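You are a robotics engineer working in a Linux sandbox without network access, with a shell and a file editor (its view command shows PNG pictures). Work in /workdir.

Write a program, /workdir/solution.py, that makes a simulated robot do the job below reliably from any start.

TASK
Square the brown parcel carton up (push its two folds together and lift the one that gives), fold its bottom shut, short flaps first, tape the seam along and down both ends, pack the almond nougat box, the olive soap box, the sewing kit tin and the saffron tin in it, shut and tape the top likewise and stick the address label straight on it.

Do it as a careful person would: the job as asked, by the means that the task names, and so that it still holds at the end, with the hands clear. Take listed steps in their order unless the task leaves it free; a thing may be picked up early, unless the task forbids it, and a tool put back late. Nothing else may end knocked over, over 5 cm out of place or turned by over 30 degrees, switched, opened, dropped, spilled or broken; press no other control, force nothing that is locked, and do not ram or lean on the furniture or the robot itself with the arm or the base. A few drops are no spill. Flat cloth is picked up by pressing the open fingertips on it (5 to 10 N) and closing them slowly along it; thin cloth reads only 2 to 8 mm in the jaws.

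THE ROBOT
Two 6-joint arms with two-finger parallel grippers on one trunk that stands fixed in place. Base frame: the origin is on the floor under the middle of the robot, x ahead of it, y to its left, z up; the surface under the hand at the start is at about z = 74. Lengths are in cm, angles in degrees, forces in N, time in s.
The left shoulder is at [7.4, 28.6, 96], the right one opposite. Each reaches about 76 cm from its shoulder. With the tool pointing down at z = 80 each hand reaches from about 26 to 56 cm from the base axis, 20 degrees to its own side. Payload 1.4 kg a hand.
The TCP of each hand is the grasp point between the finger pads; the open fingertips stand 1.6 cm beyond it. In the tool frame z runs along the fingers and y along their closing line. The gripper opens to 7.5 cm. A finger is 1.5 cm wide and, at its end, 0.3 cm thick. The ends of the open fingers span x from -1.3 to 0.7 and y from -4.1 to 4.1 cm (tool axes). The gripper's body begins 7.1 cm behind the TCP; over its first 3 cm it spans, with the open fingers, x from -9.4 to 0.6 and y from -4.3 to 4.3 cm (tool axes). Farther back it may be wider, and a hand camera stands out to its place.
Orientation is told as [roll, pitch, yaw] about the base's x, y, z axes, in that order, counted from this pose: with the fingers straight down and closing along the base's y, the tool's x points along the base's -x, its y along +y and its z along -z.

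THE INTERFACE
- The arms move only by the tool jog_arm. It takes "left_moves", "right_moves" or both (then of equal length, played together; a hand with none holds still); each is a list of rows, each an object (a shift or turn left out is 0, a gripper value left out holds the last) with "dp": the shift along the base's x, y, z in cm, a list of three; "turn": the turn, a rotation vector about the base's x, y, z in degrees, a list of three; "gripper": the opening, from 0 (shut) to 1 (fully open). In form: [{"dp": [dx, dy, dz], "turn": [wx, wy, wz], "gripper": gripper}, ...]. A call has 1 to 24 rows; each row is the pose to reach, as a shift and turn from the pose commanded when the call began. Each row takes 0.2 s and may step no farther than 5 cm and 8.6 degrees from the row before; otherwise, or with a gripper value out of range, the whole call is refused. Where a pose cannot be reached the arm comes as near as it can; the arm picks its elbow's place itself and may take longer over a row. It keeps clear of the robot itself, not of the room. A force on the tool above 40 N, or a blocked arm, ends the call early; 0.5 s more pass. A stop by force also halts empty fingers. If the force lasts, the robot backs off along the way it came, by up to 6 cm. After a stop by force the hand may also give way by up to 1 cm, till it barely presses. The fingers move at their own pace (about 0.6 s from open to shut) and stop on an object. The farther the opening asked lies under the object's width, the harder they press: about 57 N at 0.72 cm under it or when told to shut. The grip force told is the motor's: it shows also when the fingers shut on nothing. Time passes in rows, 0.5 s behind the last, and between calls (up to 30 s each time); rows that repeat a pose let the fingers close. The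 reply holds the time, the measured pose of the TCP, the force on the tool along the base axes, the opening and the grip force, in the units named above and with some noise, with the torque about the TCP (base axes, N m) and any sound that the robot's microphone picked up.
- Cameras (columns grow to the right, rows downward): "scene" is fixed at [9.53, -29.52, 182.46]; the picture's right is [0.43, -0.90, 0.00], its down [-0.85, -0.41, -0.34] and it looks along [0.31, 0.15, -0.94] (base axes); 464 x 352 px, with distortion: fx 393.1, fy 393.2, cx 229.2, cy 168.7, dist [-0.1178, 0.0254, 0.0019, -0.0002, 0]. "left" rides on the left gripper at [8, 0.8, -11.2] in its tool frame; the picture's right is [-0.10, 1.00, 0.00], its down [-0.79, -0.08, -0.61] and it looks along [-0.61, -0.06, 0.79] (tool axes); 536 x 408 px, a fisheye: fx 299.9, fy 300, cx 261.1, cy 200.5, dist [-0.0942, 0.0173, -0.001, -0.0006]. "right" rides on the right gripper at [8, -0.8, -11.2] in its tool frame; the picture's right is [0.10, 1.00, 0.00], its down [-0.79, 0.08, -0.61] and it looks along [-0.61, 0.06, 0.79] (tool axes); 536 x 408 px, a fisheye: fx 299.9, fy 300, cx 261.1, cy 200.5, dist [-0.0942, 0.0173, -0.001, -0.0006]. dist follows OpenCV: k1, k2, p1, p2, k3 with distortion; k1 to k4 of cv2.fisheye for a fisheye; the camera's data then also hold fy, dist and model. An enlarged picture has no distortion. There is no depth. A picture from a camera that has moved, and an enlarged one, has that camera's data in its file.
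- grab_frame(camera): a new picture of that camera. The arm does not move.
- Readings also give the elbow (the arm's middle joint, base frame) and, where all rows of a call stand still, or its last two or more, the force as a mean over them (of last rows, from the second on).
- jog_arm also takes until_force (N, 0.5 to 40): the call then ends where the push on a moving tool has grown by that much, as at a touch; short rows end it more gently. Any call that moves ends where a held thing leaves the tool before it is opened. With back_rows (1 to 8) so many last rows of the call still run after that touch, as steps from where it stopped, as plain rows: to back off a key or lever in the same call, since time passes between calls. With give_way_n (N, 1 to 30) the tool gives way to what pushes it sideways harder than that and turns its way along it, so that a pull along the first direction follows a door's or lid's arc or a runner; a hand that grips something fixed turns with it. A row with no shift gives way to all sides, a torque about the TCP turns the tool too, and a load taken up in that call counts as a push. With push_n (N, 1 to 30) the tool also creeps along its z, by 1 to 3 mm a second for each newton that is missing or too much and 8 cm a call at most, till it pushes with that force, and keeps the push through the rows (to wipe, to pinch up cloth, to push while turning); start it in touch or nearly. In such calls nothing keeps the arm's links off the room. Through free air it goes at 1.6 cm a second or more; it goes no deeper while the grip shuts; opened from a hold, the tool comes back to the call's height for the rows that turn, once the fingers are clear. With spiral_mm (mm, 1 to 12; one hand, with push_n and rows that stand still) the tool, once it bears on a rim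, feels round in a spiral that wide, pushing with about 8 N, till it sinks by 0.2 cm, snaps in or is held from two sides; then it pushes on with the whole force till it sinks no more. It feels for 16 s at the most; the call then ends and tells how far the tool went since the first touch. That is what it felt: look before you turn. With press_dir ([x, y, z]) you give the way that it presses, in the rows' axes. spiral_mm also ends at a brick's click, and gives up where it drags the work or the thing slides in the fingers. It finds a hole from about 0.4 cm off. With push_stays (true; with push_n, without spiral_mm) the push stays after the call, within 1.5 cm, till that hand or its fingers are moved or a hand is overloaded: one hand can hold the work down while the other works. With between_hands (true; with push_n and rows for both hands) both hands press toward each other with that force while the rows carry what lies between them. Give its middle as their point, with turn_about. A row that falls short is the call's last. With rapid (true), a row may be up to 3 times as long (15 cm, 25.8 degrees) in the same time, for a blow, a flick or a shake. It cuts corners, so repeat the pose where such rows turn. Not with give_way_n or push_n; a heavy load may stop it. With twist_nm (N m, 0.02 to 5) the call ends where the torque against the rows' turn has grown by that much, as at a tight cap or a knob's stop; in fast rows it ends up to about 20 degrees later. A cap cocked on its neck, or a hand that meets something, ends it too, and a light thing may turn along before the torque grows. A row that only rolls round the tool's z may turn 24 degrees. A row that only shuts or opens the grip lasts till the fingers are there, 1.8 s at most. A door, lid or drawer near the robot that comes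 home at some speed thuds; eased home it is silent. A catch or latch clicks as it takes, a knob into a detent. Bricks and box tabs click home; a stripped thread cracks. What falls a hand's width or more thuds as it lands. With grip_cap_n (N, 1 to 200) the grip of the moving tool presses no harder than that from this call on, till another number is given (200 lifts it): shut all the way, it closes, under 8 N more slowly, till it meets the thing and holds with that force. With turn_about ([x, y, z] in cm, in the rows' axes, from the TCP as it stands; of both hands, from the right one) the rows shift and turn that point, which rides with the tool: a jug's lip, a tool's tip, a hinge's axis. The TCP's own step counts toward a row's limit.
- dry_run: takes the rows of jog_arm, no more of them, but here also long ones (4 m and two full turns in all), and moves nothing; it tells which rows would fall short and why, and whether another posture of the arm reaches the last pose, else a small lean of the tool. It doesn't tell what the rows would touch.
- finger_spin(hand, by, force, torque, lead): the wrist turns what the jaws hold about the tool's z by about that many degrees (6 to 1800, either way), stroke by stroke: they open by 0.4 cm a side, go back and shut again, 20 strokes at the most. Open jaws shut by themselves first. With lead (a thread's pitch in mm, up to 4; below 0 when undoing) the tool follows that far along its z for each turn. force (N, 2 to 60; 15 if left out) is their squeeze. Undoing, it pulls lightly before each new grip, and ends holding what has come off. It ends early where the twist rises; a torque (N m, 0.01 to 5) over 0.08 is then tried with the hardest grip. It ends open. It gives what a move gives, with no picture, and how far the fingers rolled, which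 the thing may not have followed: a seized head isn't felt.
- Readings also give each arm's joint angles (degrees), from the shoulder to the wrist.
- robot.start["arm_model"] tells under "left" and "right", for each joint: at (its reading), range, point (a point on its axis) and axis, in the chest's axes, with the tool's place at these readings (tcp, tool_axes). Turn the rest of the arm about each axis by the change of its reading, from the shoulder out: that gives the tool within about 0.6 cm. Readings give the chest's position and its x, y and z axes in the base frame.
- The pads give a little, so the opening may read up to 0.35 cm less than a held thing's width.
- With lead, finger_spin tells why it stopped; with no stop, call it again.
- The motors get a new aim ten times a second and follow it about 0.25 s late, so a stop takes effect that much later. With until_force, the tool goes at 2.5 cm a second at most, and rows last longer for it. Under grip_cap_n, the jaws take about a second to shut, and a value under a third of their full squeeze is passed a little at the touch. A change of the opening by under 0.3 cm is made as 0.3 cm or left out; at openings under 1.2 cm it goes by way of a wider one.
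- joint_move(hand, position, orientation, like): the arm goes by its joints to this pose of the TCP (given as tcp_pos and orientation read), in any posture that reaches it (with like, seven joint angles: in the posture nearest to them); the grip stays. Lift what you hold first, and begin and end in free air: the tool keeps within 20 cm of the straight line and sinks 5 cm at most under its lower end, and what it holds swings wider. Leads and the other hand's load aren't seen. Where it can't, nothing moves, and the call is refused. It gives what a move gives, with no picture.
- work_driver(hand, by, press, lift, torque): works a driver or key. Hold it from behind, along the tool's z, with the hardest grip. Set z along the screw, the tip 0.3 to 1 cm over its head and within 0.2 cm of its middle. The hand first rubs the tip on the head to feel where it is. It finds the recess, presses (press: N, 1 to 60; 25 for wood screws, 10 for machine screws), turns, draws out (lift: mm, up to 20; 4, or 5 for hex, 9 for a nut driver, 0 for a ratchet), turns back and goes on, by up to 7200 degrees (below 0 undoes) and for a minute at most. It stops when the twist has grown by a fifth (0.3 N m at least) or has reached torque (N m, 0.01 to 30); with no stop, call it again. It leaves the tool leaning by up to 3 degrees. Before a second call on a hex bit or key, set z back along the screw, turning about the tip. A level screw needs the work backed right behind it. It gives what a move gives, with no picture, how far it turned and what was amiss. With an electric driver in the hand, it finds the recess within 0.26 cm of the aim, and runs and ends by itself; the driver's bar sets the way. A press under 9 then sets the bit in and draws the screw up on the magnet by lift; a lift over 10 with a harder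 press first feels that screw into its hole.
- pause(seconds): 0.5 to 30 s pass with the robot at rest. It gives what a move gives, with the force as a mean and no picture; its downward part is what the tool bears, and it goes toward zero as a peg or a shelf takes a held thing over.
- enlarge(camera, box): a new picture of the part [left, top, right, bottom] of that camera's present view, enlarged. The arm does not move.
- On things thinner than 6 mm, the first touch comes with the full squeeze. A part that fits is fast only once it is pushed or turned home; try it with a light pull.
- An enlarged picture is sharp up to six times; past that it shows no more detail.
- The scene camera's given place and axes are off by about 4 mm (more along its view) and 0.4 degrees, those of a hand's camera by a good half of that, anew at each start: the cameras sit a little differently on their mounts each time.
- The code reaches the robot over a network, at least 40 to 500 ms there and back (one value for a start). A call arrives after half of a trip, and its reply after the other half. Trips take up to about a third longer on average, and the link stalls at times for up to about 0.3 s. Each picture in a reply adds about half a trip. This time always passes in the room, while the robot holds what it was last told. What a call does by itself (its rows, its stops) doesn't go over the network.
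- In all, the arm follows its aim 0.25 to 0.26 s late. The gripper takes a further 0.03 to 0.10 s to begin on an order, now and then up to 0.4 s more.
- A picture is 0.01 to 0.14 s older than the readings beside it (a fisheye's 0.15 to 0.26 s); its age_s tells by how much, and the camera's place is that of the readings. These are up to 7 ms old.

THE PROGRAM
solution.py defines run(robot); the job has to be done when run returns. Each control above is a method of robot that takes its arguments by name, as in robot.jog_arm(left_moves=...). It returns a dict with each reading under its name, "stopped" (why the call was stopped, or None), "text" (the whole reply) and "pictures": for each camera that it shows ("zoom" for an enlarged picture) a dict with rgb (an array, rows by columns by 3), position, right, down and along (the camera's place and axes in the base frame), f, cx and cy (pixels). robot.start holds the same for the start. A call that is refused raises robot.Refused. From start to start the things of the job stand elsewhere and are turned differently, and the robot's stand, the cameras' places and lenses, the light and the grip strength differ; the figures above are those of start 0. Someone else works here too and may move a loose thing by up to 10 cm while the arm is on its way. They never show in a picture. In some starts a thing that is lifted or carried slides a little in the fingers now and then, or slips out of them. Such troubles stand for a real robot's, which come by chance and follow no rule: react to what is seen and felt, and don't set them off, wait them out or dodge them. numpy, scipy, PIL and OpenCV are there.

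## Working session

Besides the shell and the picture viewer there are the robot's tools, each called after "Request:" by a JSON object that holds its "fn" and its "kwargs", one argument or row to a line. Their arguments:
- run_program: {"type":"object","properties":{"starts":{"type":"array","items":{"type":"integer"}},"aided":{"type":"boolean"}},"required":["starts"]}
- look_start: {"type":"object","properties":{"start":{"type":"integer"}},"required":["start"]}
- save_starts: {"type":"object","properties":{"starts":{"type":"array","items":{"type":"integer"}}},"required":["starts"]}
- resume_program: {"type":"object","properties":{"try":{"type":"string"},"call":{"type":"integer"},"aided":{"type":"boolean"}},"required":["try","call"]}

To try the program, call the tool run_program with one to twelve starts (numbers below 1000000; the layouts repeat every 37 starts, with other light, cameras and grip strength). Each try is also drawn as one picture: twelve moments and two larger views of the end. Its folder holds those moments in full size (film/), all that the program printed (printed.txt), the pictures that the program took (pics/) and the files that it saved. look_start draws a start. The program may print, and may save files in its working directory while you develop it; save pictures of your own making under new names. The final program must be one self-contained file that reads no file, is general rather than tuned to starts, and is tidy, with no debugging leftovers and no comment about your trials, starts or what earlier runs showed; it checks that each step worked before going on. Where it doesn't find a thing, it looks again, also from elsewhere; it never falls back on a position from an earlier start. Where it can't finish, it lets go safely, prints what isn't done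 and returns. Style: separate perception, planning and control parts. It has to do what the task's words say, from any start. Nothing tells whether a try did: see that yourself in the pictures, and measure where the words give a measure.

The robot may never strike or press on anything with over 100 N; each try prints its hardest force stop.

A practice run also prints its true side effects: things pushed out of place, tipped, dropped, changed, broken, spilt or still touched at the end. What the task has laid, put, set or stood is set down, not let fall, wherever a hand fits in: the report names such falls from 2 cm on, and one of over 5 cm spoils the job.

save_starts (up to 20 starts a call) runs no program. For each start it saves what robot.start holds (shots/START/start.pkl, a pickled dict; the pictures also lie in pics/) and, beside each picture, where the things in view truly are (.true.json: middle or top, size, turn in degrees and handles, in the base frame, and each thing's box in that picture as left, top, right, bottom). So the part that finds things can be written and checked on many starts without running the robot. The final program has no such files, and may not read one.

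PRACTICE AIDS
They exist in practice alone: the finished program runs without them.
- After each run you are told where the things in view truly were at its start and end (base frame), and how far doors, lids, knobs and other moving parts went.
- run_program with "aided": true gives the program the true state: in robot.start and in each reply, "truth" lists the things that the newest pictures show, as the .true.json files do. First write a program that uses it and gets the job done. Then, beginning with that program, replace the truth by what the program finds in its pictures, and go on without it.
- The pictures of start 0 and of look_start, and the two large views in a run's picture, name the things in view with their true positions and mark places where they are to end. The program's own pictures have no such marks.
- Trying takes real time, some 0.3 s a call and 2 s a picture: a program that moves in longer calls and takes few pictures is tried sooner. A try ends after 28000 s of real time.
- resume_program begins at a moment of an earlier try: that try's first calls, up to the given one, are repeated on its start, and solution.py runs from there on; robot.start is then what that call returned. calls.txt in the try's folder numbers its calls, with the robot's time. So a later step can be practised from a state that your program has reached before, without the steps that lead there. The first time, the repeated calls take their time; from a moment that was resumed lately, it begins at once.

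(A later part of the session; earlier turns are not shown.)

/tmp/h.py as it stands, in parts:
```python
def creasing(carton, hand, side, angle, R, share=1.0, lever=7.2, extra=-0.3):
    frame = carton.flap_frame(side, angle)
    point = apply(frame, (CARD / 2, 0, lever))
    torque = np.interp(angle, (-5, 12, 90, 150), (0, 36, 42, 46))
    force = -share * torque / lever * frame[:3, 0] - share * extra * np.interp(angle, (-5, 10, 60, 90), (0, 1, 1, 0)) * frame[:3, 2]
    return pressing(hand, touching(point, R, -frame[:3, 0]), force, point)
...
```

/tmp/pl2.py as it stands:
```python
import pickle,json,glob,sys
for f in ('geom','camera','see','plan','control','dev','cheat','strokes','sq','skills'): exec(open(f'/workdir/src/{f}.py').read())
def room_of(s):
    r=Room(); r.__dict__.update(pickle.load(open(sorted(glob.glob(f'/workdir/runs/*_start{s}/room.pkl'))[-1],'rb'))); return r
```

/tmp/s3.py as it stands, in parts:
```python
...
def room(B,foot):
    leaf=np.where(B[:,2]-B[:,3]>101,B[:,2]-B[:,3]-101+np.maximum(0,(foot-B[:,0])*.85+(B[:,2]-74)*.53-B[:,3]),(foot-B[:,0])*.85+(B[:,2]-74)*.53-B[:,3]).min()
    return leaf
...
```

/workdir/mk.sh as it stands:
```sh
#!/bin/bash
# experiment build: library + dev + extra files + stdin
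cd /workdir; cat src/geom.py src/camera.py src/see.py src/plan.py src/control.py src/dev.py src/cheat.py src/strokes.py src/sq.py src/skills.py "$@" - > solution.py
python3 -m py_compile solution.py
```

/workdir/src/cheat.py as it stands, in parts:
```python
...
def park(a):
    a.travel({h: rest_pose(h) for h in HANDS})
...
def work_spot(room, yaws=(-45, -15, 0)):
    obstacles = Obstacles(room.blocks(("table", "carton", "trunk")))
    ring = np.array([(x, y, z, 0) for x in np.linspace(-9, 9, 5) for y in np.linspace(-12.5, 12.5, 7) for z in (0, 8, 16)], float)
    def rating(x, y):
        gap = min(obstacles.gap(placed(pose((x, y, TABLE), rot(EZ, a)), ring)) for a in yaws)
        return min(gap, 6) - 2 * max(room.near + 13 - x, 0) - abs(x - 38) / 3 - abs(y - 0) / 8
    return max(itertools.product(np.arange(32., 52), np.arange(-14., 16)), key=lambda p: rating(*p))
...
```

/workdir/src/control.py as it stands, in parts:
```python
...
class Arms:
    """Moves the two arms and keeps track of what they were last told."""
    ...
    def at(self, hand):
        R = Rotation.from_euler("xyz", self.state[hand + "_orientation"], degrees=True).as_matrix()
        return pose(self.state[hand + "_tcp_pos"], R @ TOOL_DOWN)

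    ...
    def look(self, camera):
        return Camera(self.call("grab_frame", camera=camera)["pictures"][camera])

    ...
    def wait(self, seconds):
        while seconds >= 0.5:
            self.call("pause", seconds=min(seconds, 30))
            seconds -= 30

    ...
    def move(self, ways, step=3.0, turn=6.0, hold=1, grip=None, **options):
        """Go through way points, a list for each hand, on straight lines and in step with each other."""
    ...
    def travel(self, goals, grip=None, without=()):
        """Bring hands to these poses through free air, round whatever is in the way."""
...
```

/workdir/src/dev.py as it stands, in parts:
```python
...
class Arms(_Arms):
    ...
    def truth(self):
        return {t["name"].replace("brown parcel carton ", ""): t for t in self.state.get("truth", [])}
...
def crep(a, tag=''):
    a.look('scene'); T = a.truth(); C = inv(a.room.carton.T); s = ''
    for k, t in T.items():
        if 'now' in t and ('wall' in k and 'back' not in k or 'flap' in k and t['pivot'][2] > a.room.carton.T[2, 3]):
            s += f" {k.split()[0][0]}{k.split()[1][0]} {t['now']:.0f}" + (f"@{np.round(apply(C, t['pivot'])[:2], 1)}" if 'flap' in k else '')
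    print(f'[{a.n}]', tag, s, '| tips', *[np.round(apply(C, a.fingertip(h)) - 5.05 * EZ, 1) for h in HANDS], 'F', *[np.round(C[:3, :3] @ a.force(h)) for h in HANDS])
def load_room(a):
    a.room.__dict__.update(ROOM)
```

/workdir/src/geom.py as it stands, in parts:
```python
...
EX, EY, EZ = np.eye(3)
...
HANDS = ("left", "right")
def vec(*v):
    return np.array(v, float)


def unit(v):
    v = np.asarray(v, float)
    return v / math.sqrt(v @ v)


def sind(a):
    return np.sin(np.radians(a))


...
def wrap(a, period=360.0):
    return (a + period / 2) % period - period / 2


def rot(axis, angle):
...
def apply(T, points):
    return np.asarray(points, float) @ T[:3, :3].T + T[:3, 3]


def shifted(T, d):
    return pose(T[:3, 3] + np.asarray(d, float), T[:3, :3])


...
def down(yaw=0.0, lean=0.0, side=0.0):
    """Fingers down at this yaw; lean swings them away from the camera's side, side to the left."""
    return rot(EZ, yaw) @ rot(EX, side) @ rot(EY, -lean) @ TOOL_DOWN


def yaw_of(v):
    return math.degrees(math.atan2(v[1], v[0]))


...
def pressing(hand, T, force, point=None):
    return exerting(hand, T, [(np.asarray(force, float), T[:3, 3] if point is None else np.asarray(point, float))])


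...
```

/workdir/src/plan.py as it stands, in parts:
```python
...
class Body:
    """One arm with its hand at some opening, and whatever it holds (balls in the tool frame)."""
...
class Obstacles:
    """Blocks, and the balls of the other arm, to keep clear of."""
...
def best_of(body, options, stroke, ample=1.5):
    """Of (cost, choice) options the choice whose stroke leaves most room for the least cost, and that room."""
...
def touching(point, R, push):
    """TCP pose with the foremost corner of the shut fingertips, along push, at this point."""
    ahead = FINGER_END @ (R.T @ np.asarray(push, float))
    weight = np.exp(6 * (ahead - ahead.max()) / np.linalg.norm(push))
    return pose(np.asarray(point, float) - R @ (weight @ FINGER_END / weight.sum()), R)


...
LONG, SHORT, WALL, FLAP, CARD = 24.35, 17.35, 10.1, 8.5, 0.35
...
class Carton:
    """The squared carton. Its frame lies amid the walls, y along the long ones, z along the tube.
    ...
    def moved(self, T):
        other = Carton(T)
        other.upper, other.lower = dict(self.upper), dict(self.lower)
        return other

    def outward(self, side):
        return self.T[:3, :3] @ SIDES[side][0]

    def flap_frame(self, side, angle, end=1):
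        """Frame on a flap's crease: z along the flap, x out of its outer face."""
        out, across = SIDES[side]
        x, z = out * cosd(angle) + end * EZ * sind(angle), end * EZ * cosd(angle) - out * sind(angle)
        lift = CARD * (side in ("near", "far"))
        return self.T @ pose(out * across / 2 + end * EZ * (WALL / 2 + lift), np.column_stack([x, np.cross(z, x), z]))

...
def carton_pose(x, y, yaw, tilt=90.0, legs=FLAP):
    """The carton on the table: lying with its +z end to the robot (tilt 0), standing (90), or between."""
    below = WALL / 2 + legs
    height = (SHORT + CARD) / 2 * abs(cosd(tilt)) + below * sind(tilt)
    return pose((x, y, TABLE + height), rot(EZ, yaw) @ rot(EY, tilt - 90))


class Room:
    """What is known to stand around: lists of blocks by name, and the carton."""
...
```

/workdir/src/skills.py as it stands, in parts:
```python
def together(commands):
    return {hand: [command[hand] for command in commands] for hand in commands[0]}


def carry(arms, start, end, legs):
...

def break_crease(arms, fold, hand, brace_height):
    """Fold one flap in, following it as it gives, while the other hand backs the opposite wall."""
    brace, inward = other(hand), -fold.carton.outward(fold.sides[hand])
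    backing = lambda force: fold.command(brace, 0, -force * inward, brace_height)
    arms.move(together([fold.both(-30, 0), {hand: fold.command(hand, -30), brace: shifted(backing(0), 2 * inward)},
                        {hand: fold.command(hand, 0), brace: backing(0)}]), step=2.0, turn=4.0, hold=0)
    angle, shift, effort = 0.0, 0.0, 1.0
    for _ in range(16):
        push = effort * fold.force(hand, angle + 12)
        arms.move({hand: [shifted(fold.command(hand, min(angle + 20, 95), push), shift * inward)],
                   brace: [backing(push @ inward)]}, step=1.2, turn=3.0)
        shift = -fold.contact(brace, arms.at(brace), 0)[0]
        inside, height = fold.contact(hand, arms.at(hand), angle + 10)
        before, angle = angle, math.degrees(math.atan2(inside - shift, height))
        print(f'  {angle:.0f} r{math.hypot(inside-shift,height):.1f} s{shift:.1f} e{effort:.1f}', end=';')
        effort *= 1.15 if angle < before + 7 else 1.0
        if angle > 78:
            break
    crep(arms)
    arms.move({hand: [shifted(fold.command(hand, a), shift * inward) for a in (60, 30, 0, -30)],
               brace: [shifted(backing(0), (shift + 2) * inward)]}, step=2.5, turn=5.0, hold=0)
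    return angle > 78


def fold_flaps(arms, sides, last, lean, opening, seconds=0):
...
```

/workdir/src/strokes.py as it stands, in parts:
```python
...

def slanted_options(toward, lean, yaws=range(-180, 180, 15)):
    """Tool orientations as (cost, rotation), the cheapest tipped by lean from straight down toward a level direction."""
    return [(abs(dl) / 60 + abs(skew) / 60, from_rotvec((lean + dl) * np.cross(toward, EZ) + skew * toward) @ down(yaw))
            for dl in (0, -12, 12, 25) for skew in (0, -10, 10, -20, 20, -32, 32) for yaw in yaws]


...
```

```bash
cd /workdir
python3 - <<'E'
p='src/strokes.py'; s=open(p).read()
a=s.index('def slanted_options')
s=s[:a]+'''def creasing(carton, hand, side, angle, style, share=1.0):
    """Command that bends a flap's crease at this angle. The style turns the hand about its fingers and skews it."""
    turn, skew, steeper = style
    inward, frame = -carton.outward(side), carton.flap_frame(side, angle)
    lean = np.interp(angle, (0, 60, 90, 120, 150), (50 - steeper, 40 - steeper / 2, 34, 24, 12))
    R = rot(np.cross(inward, EZ), lean) @ rot(inward, skew) @ down(yaw_of(inward) + turn)
    lever = np.interp(angle, (50, 100), (7.2, 6.3))
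    point = apply(frame, (CARD / 2, 0, lever))
    force = -np.interp(angle, (-5, 12, 90, 150), (0, 36, 42, 46)) / lever * frame[:3, 0] + 0.3 * (0 < angle < 80) * frame[:3, 2]
    return pressing(hand, touching(point, R, -frame[:3, 0]), share * force, point)


def plan_creasing(room, sides, last):
    """A style for each hand with which the two fold their flaps together, and the room that leaves."""
    carton, angles = room.carton, [-40, 15] + list(np.linspace(50, last, 4))
    blocks = [room.blocks(sides.values() if angle > 0 else ()) for angle in angles]
    options = [(abs(turn) / 150 + abs(skew) / 60, (turn, skew, 18 * sind(turn) ** 2))
               for turn in range(-120, 121, 15) for skew in (0, -12, 12, -24, 24)]
    plans = []
    for order in (HANDS, HANDS[::-1]):
        styles, least, balls = {}, 99.0, [None] * len(angles)
        for hand in order:
            body, around = Body(hand, tips=False), [Obstacles(*pair) for pair in zip(blocks, balls)]
            poses = lambda style, share: [creasing(carton, hand, sides[hand], angle, style, share) for angle in angles]
            styles[hand], spare = best_of(body, options, lambda style: list(zip(poses(style, 0.25), around)))
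            least, balls = min(least, spare), [body.at(T) for T in poses(styles[hand], 1)]
        plans.append((styles, least))
    return max(plans, key=lambda plan: plan[1])
'''
open(p,'w').write(s)
E
cat > /tmp/t.py <<'E'
exec(open('/tmp/pl2.py').read())
import time
for s in (7,16,17,31,22):
    r=room_of(s); X,Y=work_spot(r); print(s,X,Y)
    for legs,last in ((8.5,155),(.7,140)):
      out=[]
      for yaw in (-15,-30,-45):
        r.carton=Carton(carton_pose(X,Y,yaw,90,legs),0,0 if legs>1 else 90)
        st,sp=plan_creasing(r,dict(left='left',right='right'),last); out.append(f"{yaw}: {sp:.1f} {st['left'][:2]}{st['right'][:2]}")
      r.carton.upper.update(left=95,right=95)
      st,sp=plan_creasing(r,dict(left='near',right='far'),100); out.append(f"long {sp:.1f} {st['left'][:2]}{st['right'][:2]}")
      print('  ',legs,' | '.join(out))
E
time python3 /tmp/t.py
```

```text
7 40.0 0.0
   8.5 -15: 0.6 (0, 12)(0, 0) | -30: 0.0 (15, 24)(0, 0) | -45: -3.2 (75, 24)(0, 0) | long -3.0 (0, 0)(0, -24)
   0.7 -15: 1.6 (0, 0)(0, 0) | -30: 1.0 (15, 12)(0, 0) | -45: -0.2 (45, 24)(0, 0) | long 1.7 (60, 0)(-15, -24)
16 38.0 0.0
   8.5 -15: 0.5 (0, 12)(0, 0) | -30: 0.0 (15, 24)(0, 0) | -45: -3.1 (90, 24)(0, 0) | long 0.7 (0, 0)(-75, -24)
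   0.7 -15: 1.6 (0, 0)(0, 0) | -30: 1.4 (15, 12)(0, 0) | -45: 0.6 (30, 24)(0, 0) | long 1.8 (60, 0)(-15, -24)
17 49.0 -6.0
   8.5 -15: 0.5 (0, 12)(0, 0) | -30: -1.3 (0, 24)(0, 0) | -45: -8.0 (-120, 24)(0, 0) | long -5.4 (0, 0)(120, -24)
   0.7 -15: 1.6 (0, 12)(0, 0) | -30: 0.7 (30, 24)(0, 0) | -45: -4.9 (-120, 24)(0, 0) | long -2.6 (0, 0)(120, -24)
31 40.0 -10.0
   8.5 -15: 0.6 (0, 0)(0, 0) | -30: -0.0 (0, 12)(0, 0) | -45: -2.4 (0, 24)(0, 0) | long -0.9 (0, 0)(120, -24)
   0.7 -15: 1.7 (0, 0)(0, 0) | -30: 1.6 (0, 12)(0, 0) | -45: 0.0 (15, 24)(0, 0) | long 1.7 (-45, 0)(-75, -24)
22 36.0 -5.0
   8.5 -15: 0.6 (0, 0)(0, 0) | -30: 0.5 (0, 12)(0, 0) | -45: -0.2 (45, 24)(0, 0) | long 0.9 (0, 0)(-75, -24)
   0.7 -15: 1.6 (0, 0)(0, 0) | -30: 1.4 (0, 12)(0, 0) | -45: 0.6 (30, 24)(0, 0) | long 1.8 (0, 0)(-75, -24)
real	0m23.857s
user	0m23.906s
sys	0m0.064s
```

```bash
cd /workdir && python3 - <<'E'
p='src/strokes.py'; s=open(p).read()
s=s.replace("turn, skew, steeper = style","turn, skew, first, shut = style")
s=s.replace("(0, 60, 90, 120, 150), (50 - steeper, 40 - steeper / 2, 34, 24, 12))","(0, 90, 150), (first, shut, min(shut, 12)))")
s=s.replace('''(abs(turn) / 150 + abs(skew) / 60, (turn, skew, 18 * sind(turn) ** 2))
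               for turn in range(-120, 121, 15) for skew in (0, -12, 12, -24, 24)]''','''(abs(turn) / 400 + abs(skew) / 90 + (35 - first) / 90 + (35 - shut) / 150, (turn, skew, first, shut))
               for turn in range(-180, 180, 20) for skew in (0, -12, 12, -25, 25, -40, 40)
               for first, shut in ((35, 35), (15, 35), (15, 15), (0, 15), (-10, 0))]''')
open(p,'w').write(s)
E
sed -i "s/\[:2\]}/}/g; s/for yaw in (-15,-30,-45)/for yaw in (-15,-45)/" /tmp/t.py; time python3 /tmp/t.py
```

```text
7 40.0 0.0
   8.5 -15: 0.6 (0, 12, 35, 35)(0, 0, 35, 35) | -45: 0.3 (0, 12, 0, 15)(0, 0, 35, 35) | long 1.6 (0, 0, 35, 35)(-100, -25, 15, 35)
   0.7 -15: 1.6 (0, 0, 35, 35)(0, 0, 35, 35) | -45: 1.3 (20, 12, 15, 35)(0, 0, 35, 35) | long 2.1 (0, 0, 35, 35)(-80, -25, 35, 35)
16 38.0 0.0
   8.5 -15: 0.5 (0, 12, 35, 35)(0, 0, 35, 35) | -45: 0.2 (20, 25, 35, 35)(0, 0, 35, 35) | long 1.6 (0, 0, 35, 35)(-100, -25, 15, 35)
   0.7 -15: 1.6 (0, 0, 35, 35)(0, 0, 35, 35) | -45: 1.3 (20, 12, 15, 35)(0, 0, 35, 35) | long 2.1 (0, 0, 35, 35)(-80, -25, 35, 35)
17 49.0 -6.0
   8.5 -15: 0.5 (0, 12, 35, 35)(0, 0, 35, 35) | -45: -1.6 (60, 40, 15, 35)(0, 0, 35, 35) | long 1.3 (0, 0, 35, 35)(-100, -40, 15, 35)
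   0.7 -15: 1.6 (0, 12, 35, 35)(0, 0, 35, 35) | -45: -0.3 (20, 25, 0, 15)(0, 12, 35, 35) | long 1.4 (100, 0, 35, 35)(-20, -25, 15, 35)
31 40.0 -10.0
   8.5 -15: 0.6 (0, 0, 35, 35)(0, 0, 35, 35) | -45: 0.0 (20, 25, 15, 35)(0, 0, 35, 35) | long 1.8 (100, 0, 35, 35)(-20, -25, 15, 35)
   0.7 -15: 1.7 (0, 0, 35, 35)(0, 0, 35, 35) | -45: 1.0 (0, 12, 0, 15)(0, 12, 35, 35) | long 1.9 (60, 0, 35, 35)(-20, -25, 35, 35)
22 36.0 -5.0
   8.5 -15: 0.6 (0, 0, 35, 35)(0, 0, 35, 35) | -45: 0.1 (20, 25, 35, 35)(0, 0, 35, 35) | long 1.9 (60, 0, 35, 35)(-20, -25, 35, 35)
   0.7 -15: 1.6 (0, 0, 35, 35)(0, 0, 35, 35) | -45: 1.4 (0, 12, 15, 35)(0, 0, 35, 35) | long 2.1 (0, 0, 35, 35)(-80, -25, 35, 35)
real	1m17.965s
user	1m18.124s
sys	0m0.032s
```

```bash
cd /workdir && python3 - <<'E'
p='src/skills.py'; s=open(p).read()
a=s.index('def break_crease')
s=s[:a]+'''def fold_flaps(arms, sides, last, seconds):
    carton = arms.room.carton
    styles, spare = plan_creasing(arms.room, sides, last); print('styles', styles, round(spare, 1))
    both = lambda angle, share=1.0: {hand: creasing(carton, hand, sides[hand], angle, styles[hand], share) for hand in HANDS}
    arms.travel(both(-40), grip=dict.fromkeys(HANDS, 0))
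    way = [both(angle) for angle in (-20, -5, 4, 12, *range(20, last + 1, 10))]
    for k in range(0, len(way), 7):
        arms.move(together(way[k:k + 7]), step=1.2, turn=4.0); crep(arms)
    arms.wait(seconds)
    rest = last // 2
    back = [both(last + s * (rest - last), 1 - s) for s in np.linspace(0.2, 1, 5)] + [both(rest - 30, 0)]
    arms.move(together(back + [{hand: shifted(T, 3 * EZ) for hand, T in back[-1].items()}]), step=2.5)
    carton.upper.update(dict.fromkeys(sides.values(), 90 if last > 120 else 47)); crep(arms, 'let go')
'''
open(p,'w').write(s)
E
cat >> src/cheat.py <<'E'
def true_box(a, legs=FLAP):
    """Sets the room's carton from the truth and returns (x, y, yaw, 90)."""
    a.look('scene'); T = a.truth(); old = a.room.carton
    P = [(k, vec(*t['centre']), vec(*t['pivot'])) for k, t in T.items() if k.endswith('wall')]
    F = [(k, vec(*t['pivot']), vec(*t['axis'])) for k, t in T.items() if k.endswith('flap') and abs(t['axis'][2]) < .2]
    guess = old.T[:3, 3]; est = []; yaws = []
    for k, p, ax in F:
        short = k.split()[0] in ('left', 'right'); n = unit(np.cross(ax, EZ)); n *= np.sign(n @ (p - guess))
        est.append(p[:2] - n[:2] * (12.17 if short else 8.67)); yaws.append(wrap(yaw_of(n) - 90 * short - old.yaw, 180) + old.yaw)
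    x, y = np.mean(est, axis=0); yaw = float(np.mean(yaws))
    a.room.carton = old.moved(carton_pose(x, y, yaw, 90, legs)); print(f'true box {x:.1f} {y:.1f} {yaw:.1f}')
    return (x, y, yaw, 90)
E
./mk.sh /tmp/r.py <<'E'
def run(robot):
    a=Arms(robot,Room()); load_room(a)
    a.room.carton=Carton(carton_pose(40.6,0.7,-16))
    carry(a,(40.6,0.7,-16,90),(39,0,-45,90),FLAP); park(a); true_box(a)
    fold_flaps(a,dict(left='left',right='right'),150,10); true_box(a)
    fold_flaps(a,dict(left='near',right='far'),90,0); true_box(a)
E
```

```text
(no output)
```

Request:
{"fn": "resume_program", "kwargs": {
  "try": "098_start7",
  "call": 30,
  "aided": true
}}

```text
start 7: the program ran to its end; ended at 180 s after 31 calls; force stops 0; side effects: none; picture: runs/101_start7/film.png
truly, at the start (base frame, cm): brown parcel carton middle [46.0, 4.5, 74.2], turned -90.0 degrees; almond nougat box middle [60.4, -43.7, 75.3], turned -1.0 degrees; brown parcel carton inside top [41.5, 4.5, 82.8], turned -90.0 degrees; olive soap box middle [39.0, -31.2, 75.7], turned -88.0 degrees; sewing kit tin middle [51.2, -30.5, 75.2], turned -71.0 degrees; saffron tin middle [36.4, -46.7, 75.2], turned -98.0 degrees; address label middle [50.5, 42.5, 81.5], turned -90.0 degrees; drawer front panel middle [38.3, -70.0, 77.6], turned -90.0 degrees; softener insert middle [42.5, -53.6, 75.9], turned -87.0 degrees; label feeder middle [53.1, 42.5, 77.7], turned -90.0 degrees; liquid detergent gate middle [55.0, -54.0, 76.8], turned -85.0 degrees; red tape gun middle [49.4, 26.5, 76.9], turned 0.0 degrees; soap drawer body middle [54.6, -70.0, 76.4], turned -90.0 degrees; bleach insert middle [41.5, -85.9, 75.9], turned -94.0 degrees; brown parcel carton left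 bottom flap middle [37.0, 8.0, 74.9], turned to 0.0 degrees (shut 90.0, open 0.0); brown parcel carton left wall middle [46.0, 8.0, 74.9], turned to 2.0 degrees (shut 90.0, open 0.0)
truly, at the end (base frame, cm): brown parcel carton middle [33.0, 6.4, 87.6], turned -136.0 degrees; almond nougat box middle [60.4, -43.7, 75.3], turned -1.0 degrees; brown parcel carton inside top [39.0, 0.1, 92.1], turned -136.0 degrees; olive soap box middle [39.0, -31.2, 75.7], turned -88.0 degrees; sewing kit tin middle [51.2, -30.5, 75.2], turned -71.0 degrees; saffron tin middle [36.4, -46.7, 75.2], turned -98.0 degrees; address label middle [50.5, 42.5, 81.5], turned -90.0 degrees; brown parcel carton back bottom flap middle [42.8, -4.9, 96.3], turned to 34.1 degrees (shut 90.0, open 0.0); brown parcel carton front bottom flap middle [35.2, 4.1, 95.7], turned to 46.7 degrees (shut 90.0, open 0.0); brown parcel carton back wall middle [44.5, -6.6, 87.6], turned to 92.4 degrees (shut 90.0, open 0.0); brown parcel carton right bottom flap middle [33.0, -5.8, 91.0], turned to 107.9 degrees (shut 90.0, open 0.0); brown parcel carton left bottom flap middle [44.5, 5.6, 91.0], turned to 107.9 degrees (shut 90.0, open 0.0); brown parcel carton right wall middle [29.9, -8.6, 87.6], turned to 87.6 degrees (shut 90.0, open 0.0); brown parcel carton left wall middle [47.5, 8.3, 87.6], turned to 87.6 degrees (shut 90.0, open 0.0); brown parcel carton front top flap middle [33.1, 6.3, 78.3], turned to 2.2 degrees (shut 90.0, open 0.0); brown parcel carton back top flap middle [44.5, -6.7, 78.3], turned to -0.5 degrees (shut 90.0, open 0.0)
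truly, parts that move: brown parcel carton left bottom flap turns from 90 (shut) to 0 (open) degrees: 0 at the start, 0 to 169 on the way, 107.9 at the end; brown parcel carton left wall turns from 90 (shut) to 0 (open) degrees: 2 at the start, 2 to 89.4 on the way, 87.6 at the end; brown parcel carton front bottom flap turns from 90 (shut) to 0 (open) degrees: 0.1 at the start, -0.1 to 90.7 on the way, 46.7 at the end; brown parcel carton left top flap turns from 90 (shut) to 0 (open) degrees: 1.3 at the start, 1.3 to 1.3 on the way, 1.3 at the end; brown parcel carton front top flap turns from 90 (shut) to 0 (open) degrees: 1.2 at the start, -1.4 to 2.2 on the way, 2.2 at the end; brown parcel carton back bottom flap turns from 90 (shut) to 0 (open) degrees: 0.6 at the start, -2.3 to 70.1 on the way, 34.1 at the end; brown parcel carton right bottom flap turns from 90 (shut) to 0 (open) degrees: -0 at the start, -0 to 172 on the way, 107.9 at the end; brown parcel carton back wall turns from 90 (shut) to 0 (open) degrees: 90.6 at the start, 90.6 to 92.5 on the way, 92.4 at the end
carry right ((-40, -3, -1), 0, 0) 2.0882422792325914
[38] stands  bb 1@[ 9.2 -0.3] rb -0@[  0.4 -12.1] fb 0@[-8.1  0.5] lb -0@[ 0.7 12.3] rw 88 lw 88 | tips [-30.3  10.6  14.2] [ 8.6 -1.8 11.6] F [-0.  1. -0.] [ 0. -2. -2.]
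true box 39.5 -0.3 -46.6
styles {'left': (0, 12, 0, 15), 'right': (0, 12, 35, 35)} 0.9
[44]   rb 39@[  0.2 -12.5] lb 33@[-0.4 11.9] rw 88 lw 88 bb 1@[ 8.5 -0.5] fb 0@[-8.8 -0.2] | tips [-0.2  8.5  5.2] [ 0.1 -8.8  4.9] F [-2.  5.  1.] [-0. -5.  1.]
[46]   rb 125@[  0.2 -12.5] lb 120@[-0.4 11.9] rw 88 lw 88 bb -0@[ 8.5 -0.5] fb -0@[-8.8 -0.2] | tips [-0.1  6.5 -2.1] [-0.1 -6.8 -2.9] F [-0. -0.  6.] [ 0. -1.  3.]
[48]   lb 169@[-0.4 11.8] rb 172@[  0.2 -12.5] rw 88 lw 88 fb -0@[-8.8 -0.2] bb -0@[ 8.6 -0.6] | tips [-0.7  9.6 -5.7] [ -0.1 -10.7  -6. ] F [-1. -2.  1.] [0. 1. 1.]
[51] let go  rb 112@[  0.1 -12.6] lb 112@[-0.4 11.8] bb -0@[ 8.5 -0.5] fb -0@[-8.8 -0.2] rw 88 lw 88 | tips [0.7 8.1 8.6] [-0.3 -7.8  7.2] F [-3. -2. -4.] [ 1.  0. -1.]
true box 39.1 -0.5 -46.8
styles {'right': (0, -25, 35, 35), 'left': (60, 0, 35, 35)} 1.7
[56]   fb 23@[-8.7  0.2] bb 18@[ 8.7 -0.2] rb 108@[  0.1 -12.2] lb 108@[-0.1 12.2] rw 88 lw 88 | tips [-6.9 -0.8  4.4] [7.1 0.3 5.1] F [-9. -0.  3.] [ 7. -2.  0.]
[58]   bb 70@[ 8.9 -0.2] fb 91@[-8.5  0.3] rb 108@[  0.4 -12.2] lb 108@[ 0.1 12.2] rw 88 lw 88 | tips [-4.3 -0.5  0.9] [4.8 0.7 2. ] F [-5. -1. 14.] [ 5. -0. 10.]
[60] let go  bb 34@[ 8.2 -0.3] fb 47@[-9.2  0.3] rb 108@[ -0.4 -12.2] lb 108@[-0.6 12.1] rw 88 lw 88 | tips [-7.5 -0.8  9.7] [7.8 0.1 9.8] F [-1.  1. -1.] [-1. -2. -2.]
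true box 38.7 -0.1 -47.0
```

```bash
cd /workdir; wc -l src/*.py; cat mk.sh
```

```text
   56 src/camera.py
   59 src/cheat.py
  150 src/control.py
   65 src/dev.py
  203 src/dev0.py
   19 src/e_flap.py
   25 src/e_gun.py
   13 src/e_roll.py
   28 src/e_sq.py
   35 src/e_square.py
   15 src/e_tip.py
   22 src/e_up.py
  198 src/geom.py
  229 src/plan.py
   45 src/see.py
   69 src/skills.py
  116 src/sq.py
   74 src/strokes.py
 1421 total
#!/bin/bash
# experiment build: library + dev + extra files + stdin
cd /workdir; cat src/geom.py src/camera.py src/see.py src/plan.py src/control.py src/dev.py src/cheat.py src/strokes.py src/sq.py src/skills.py "$@" - > solution.py
python3 -m py_compile solution.py
```

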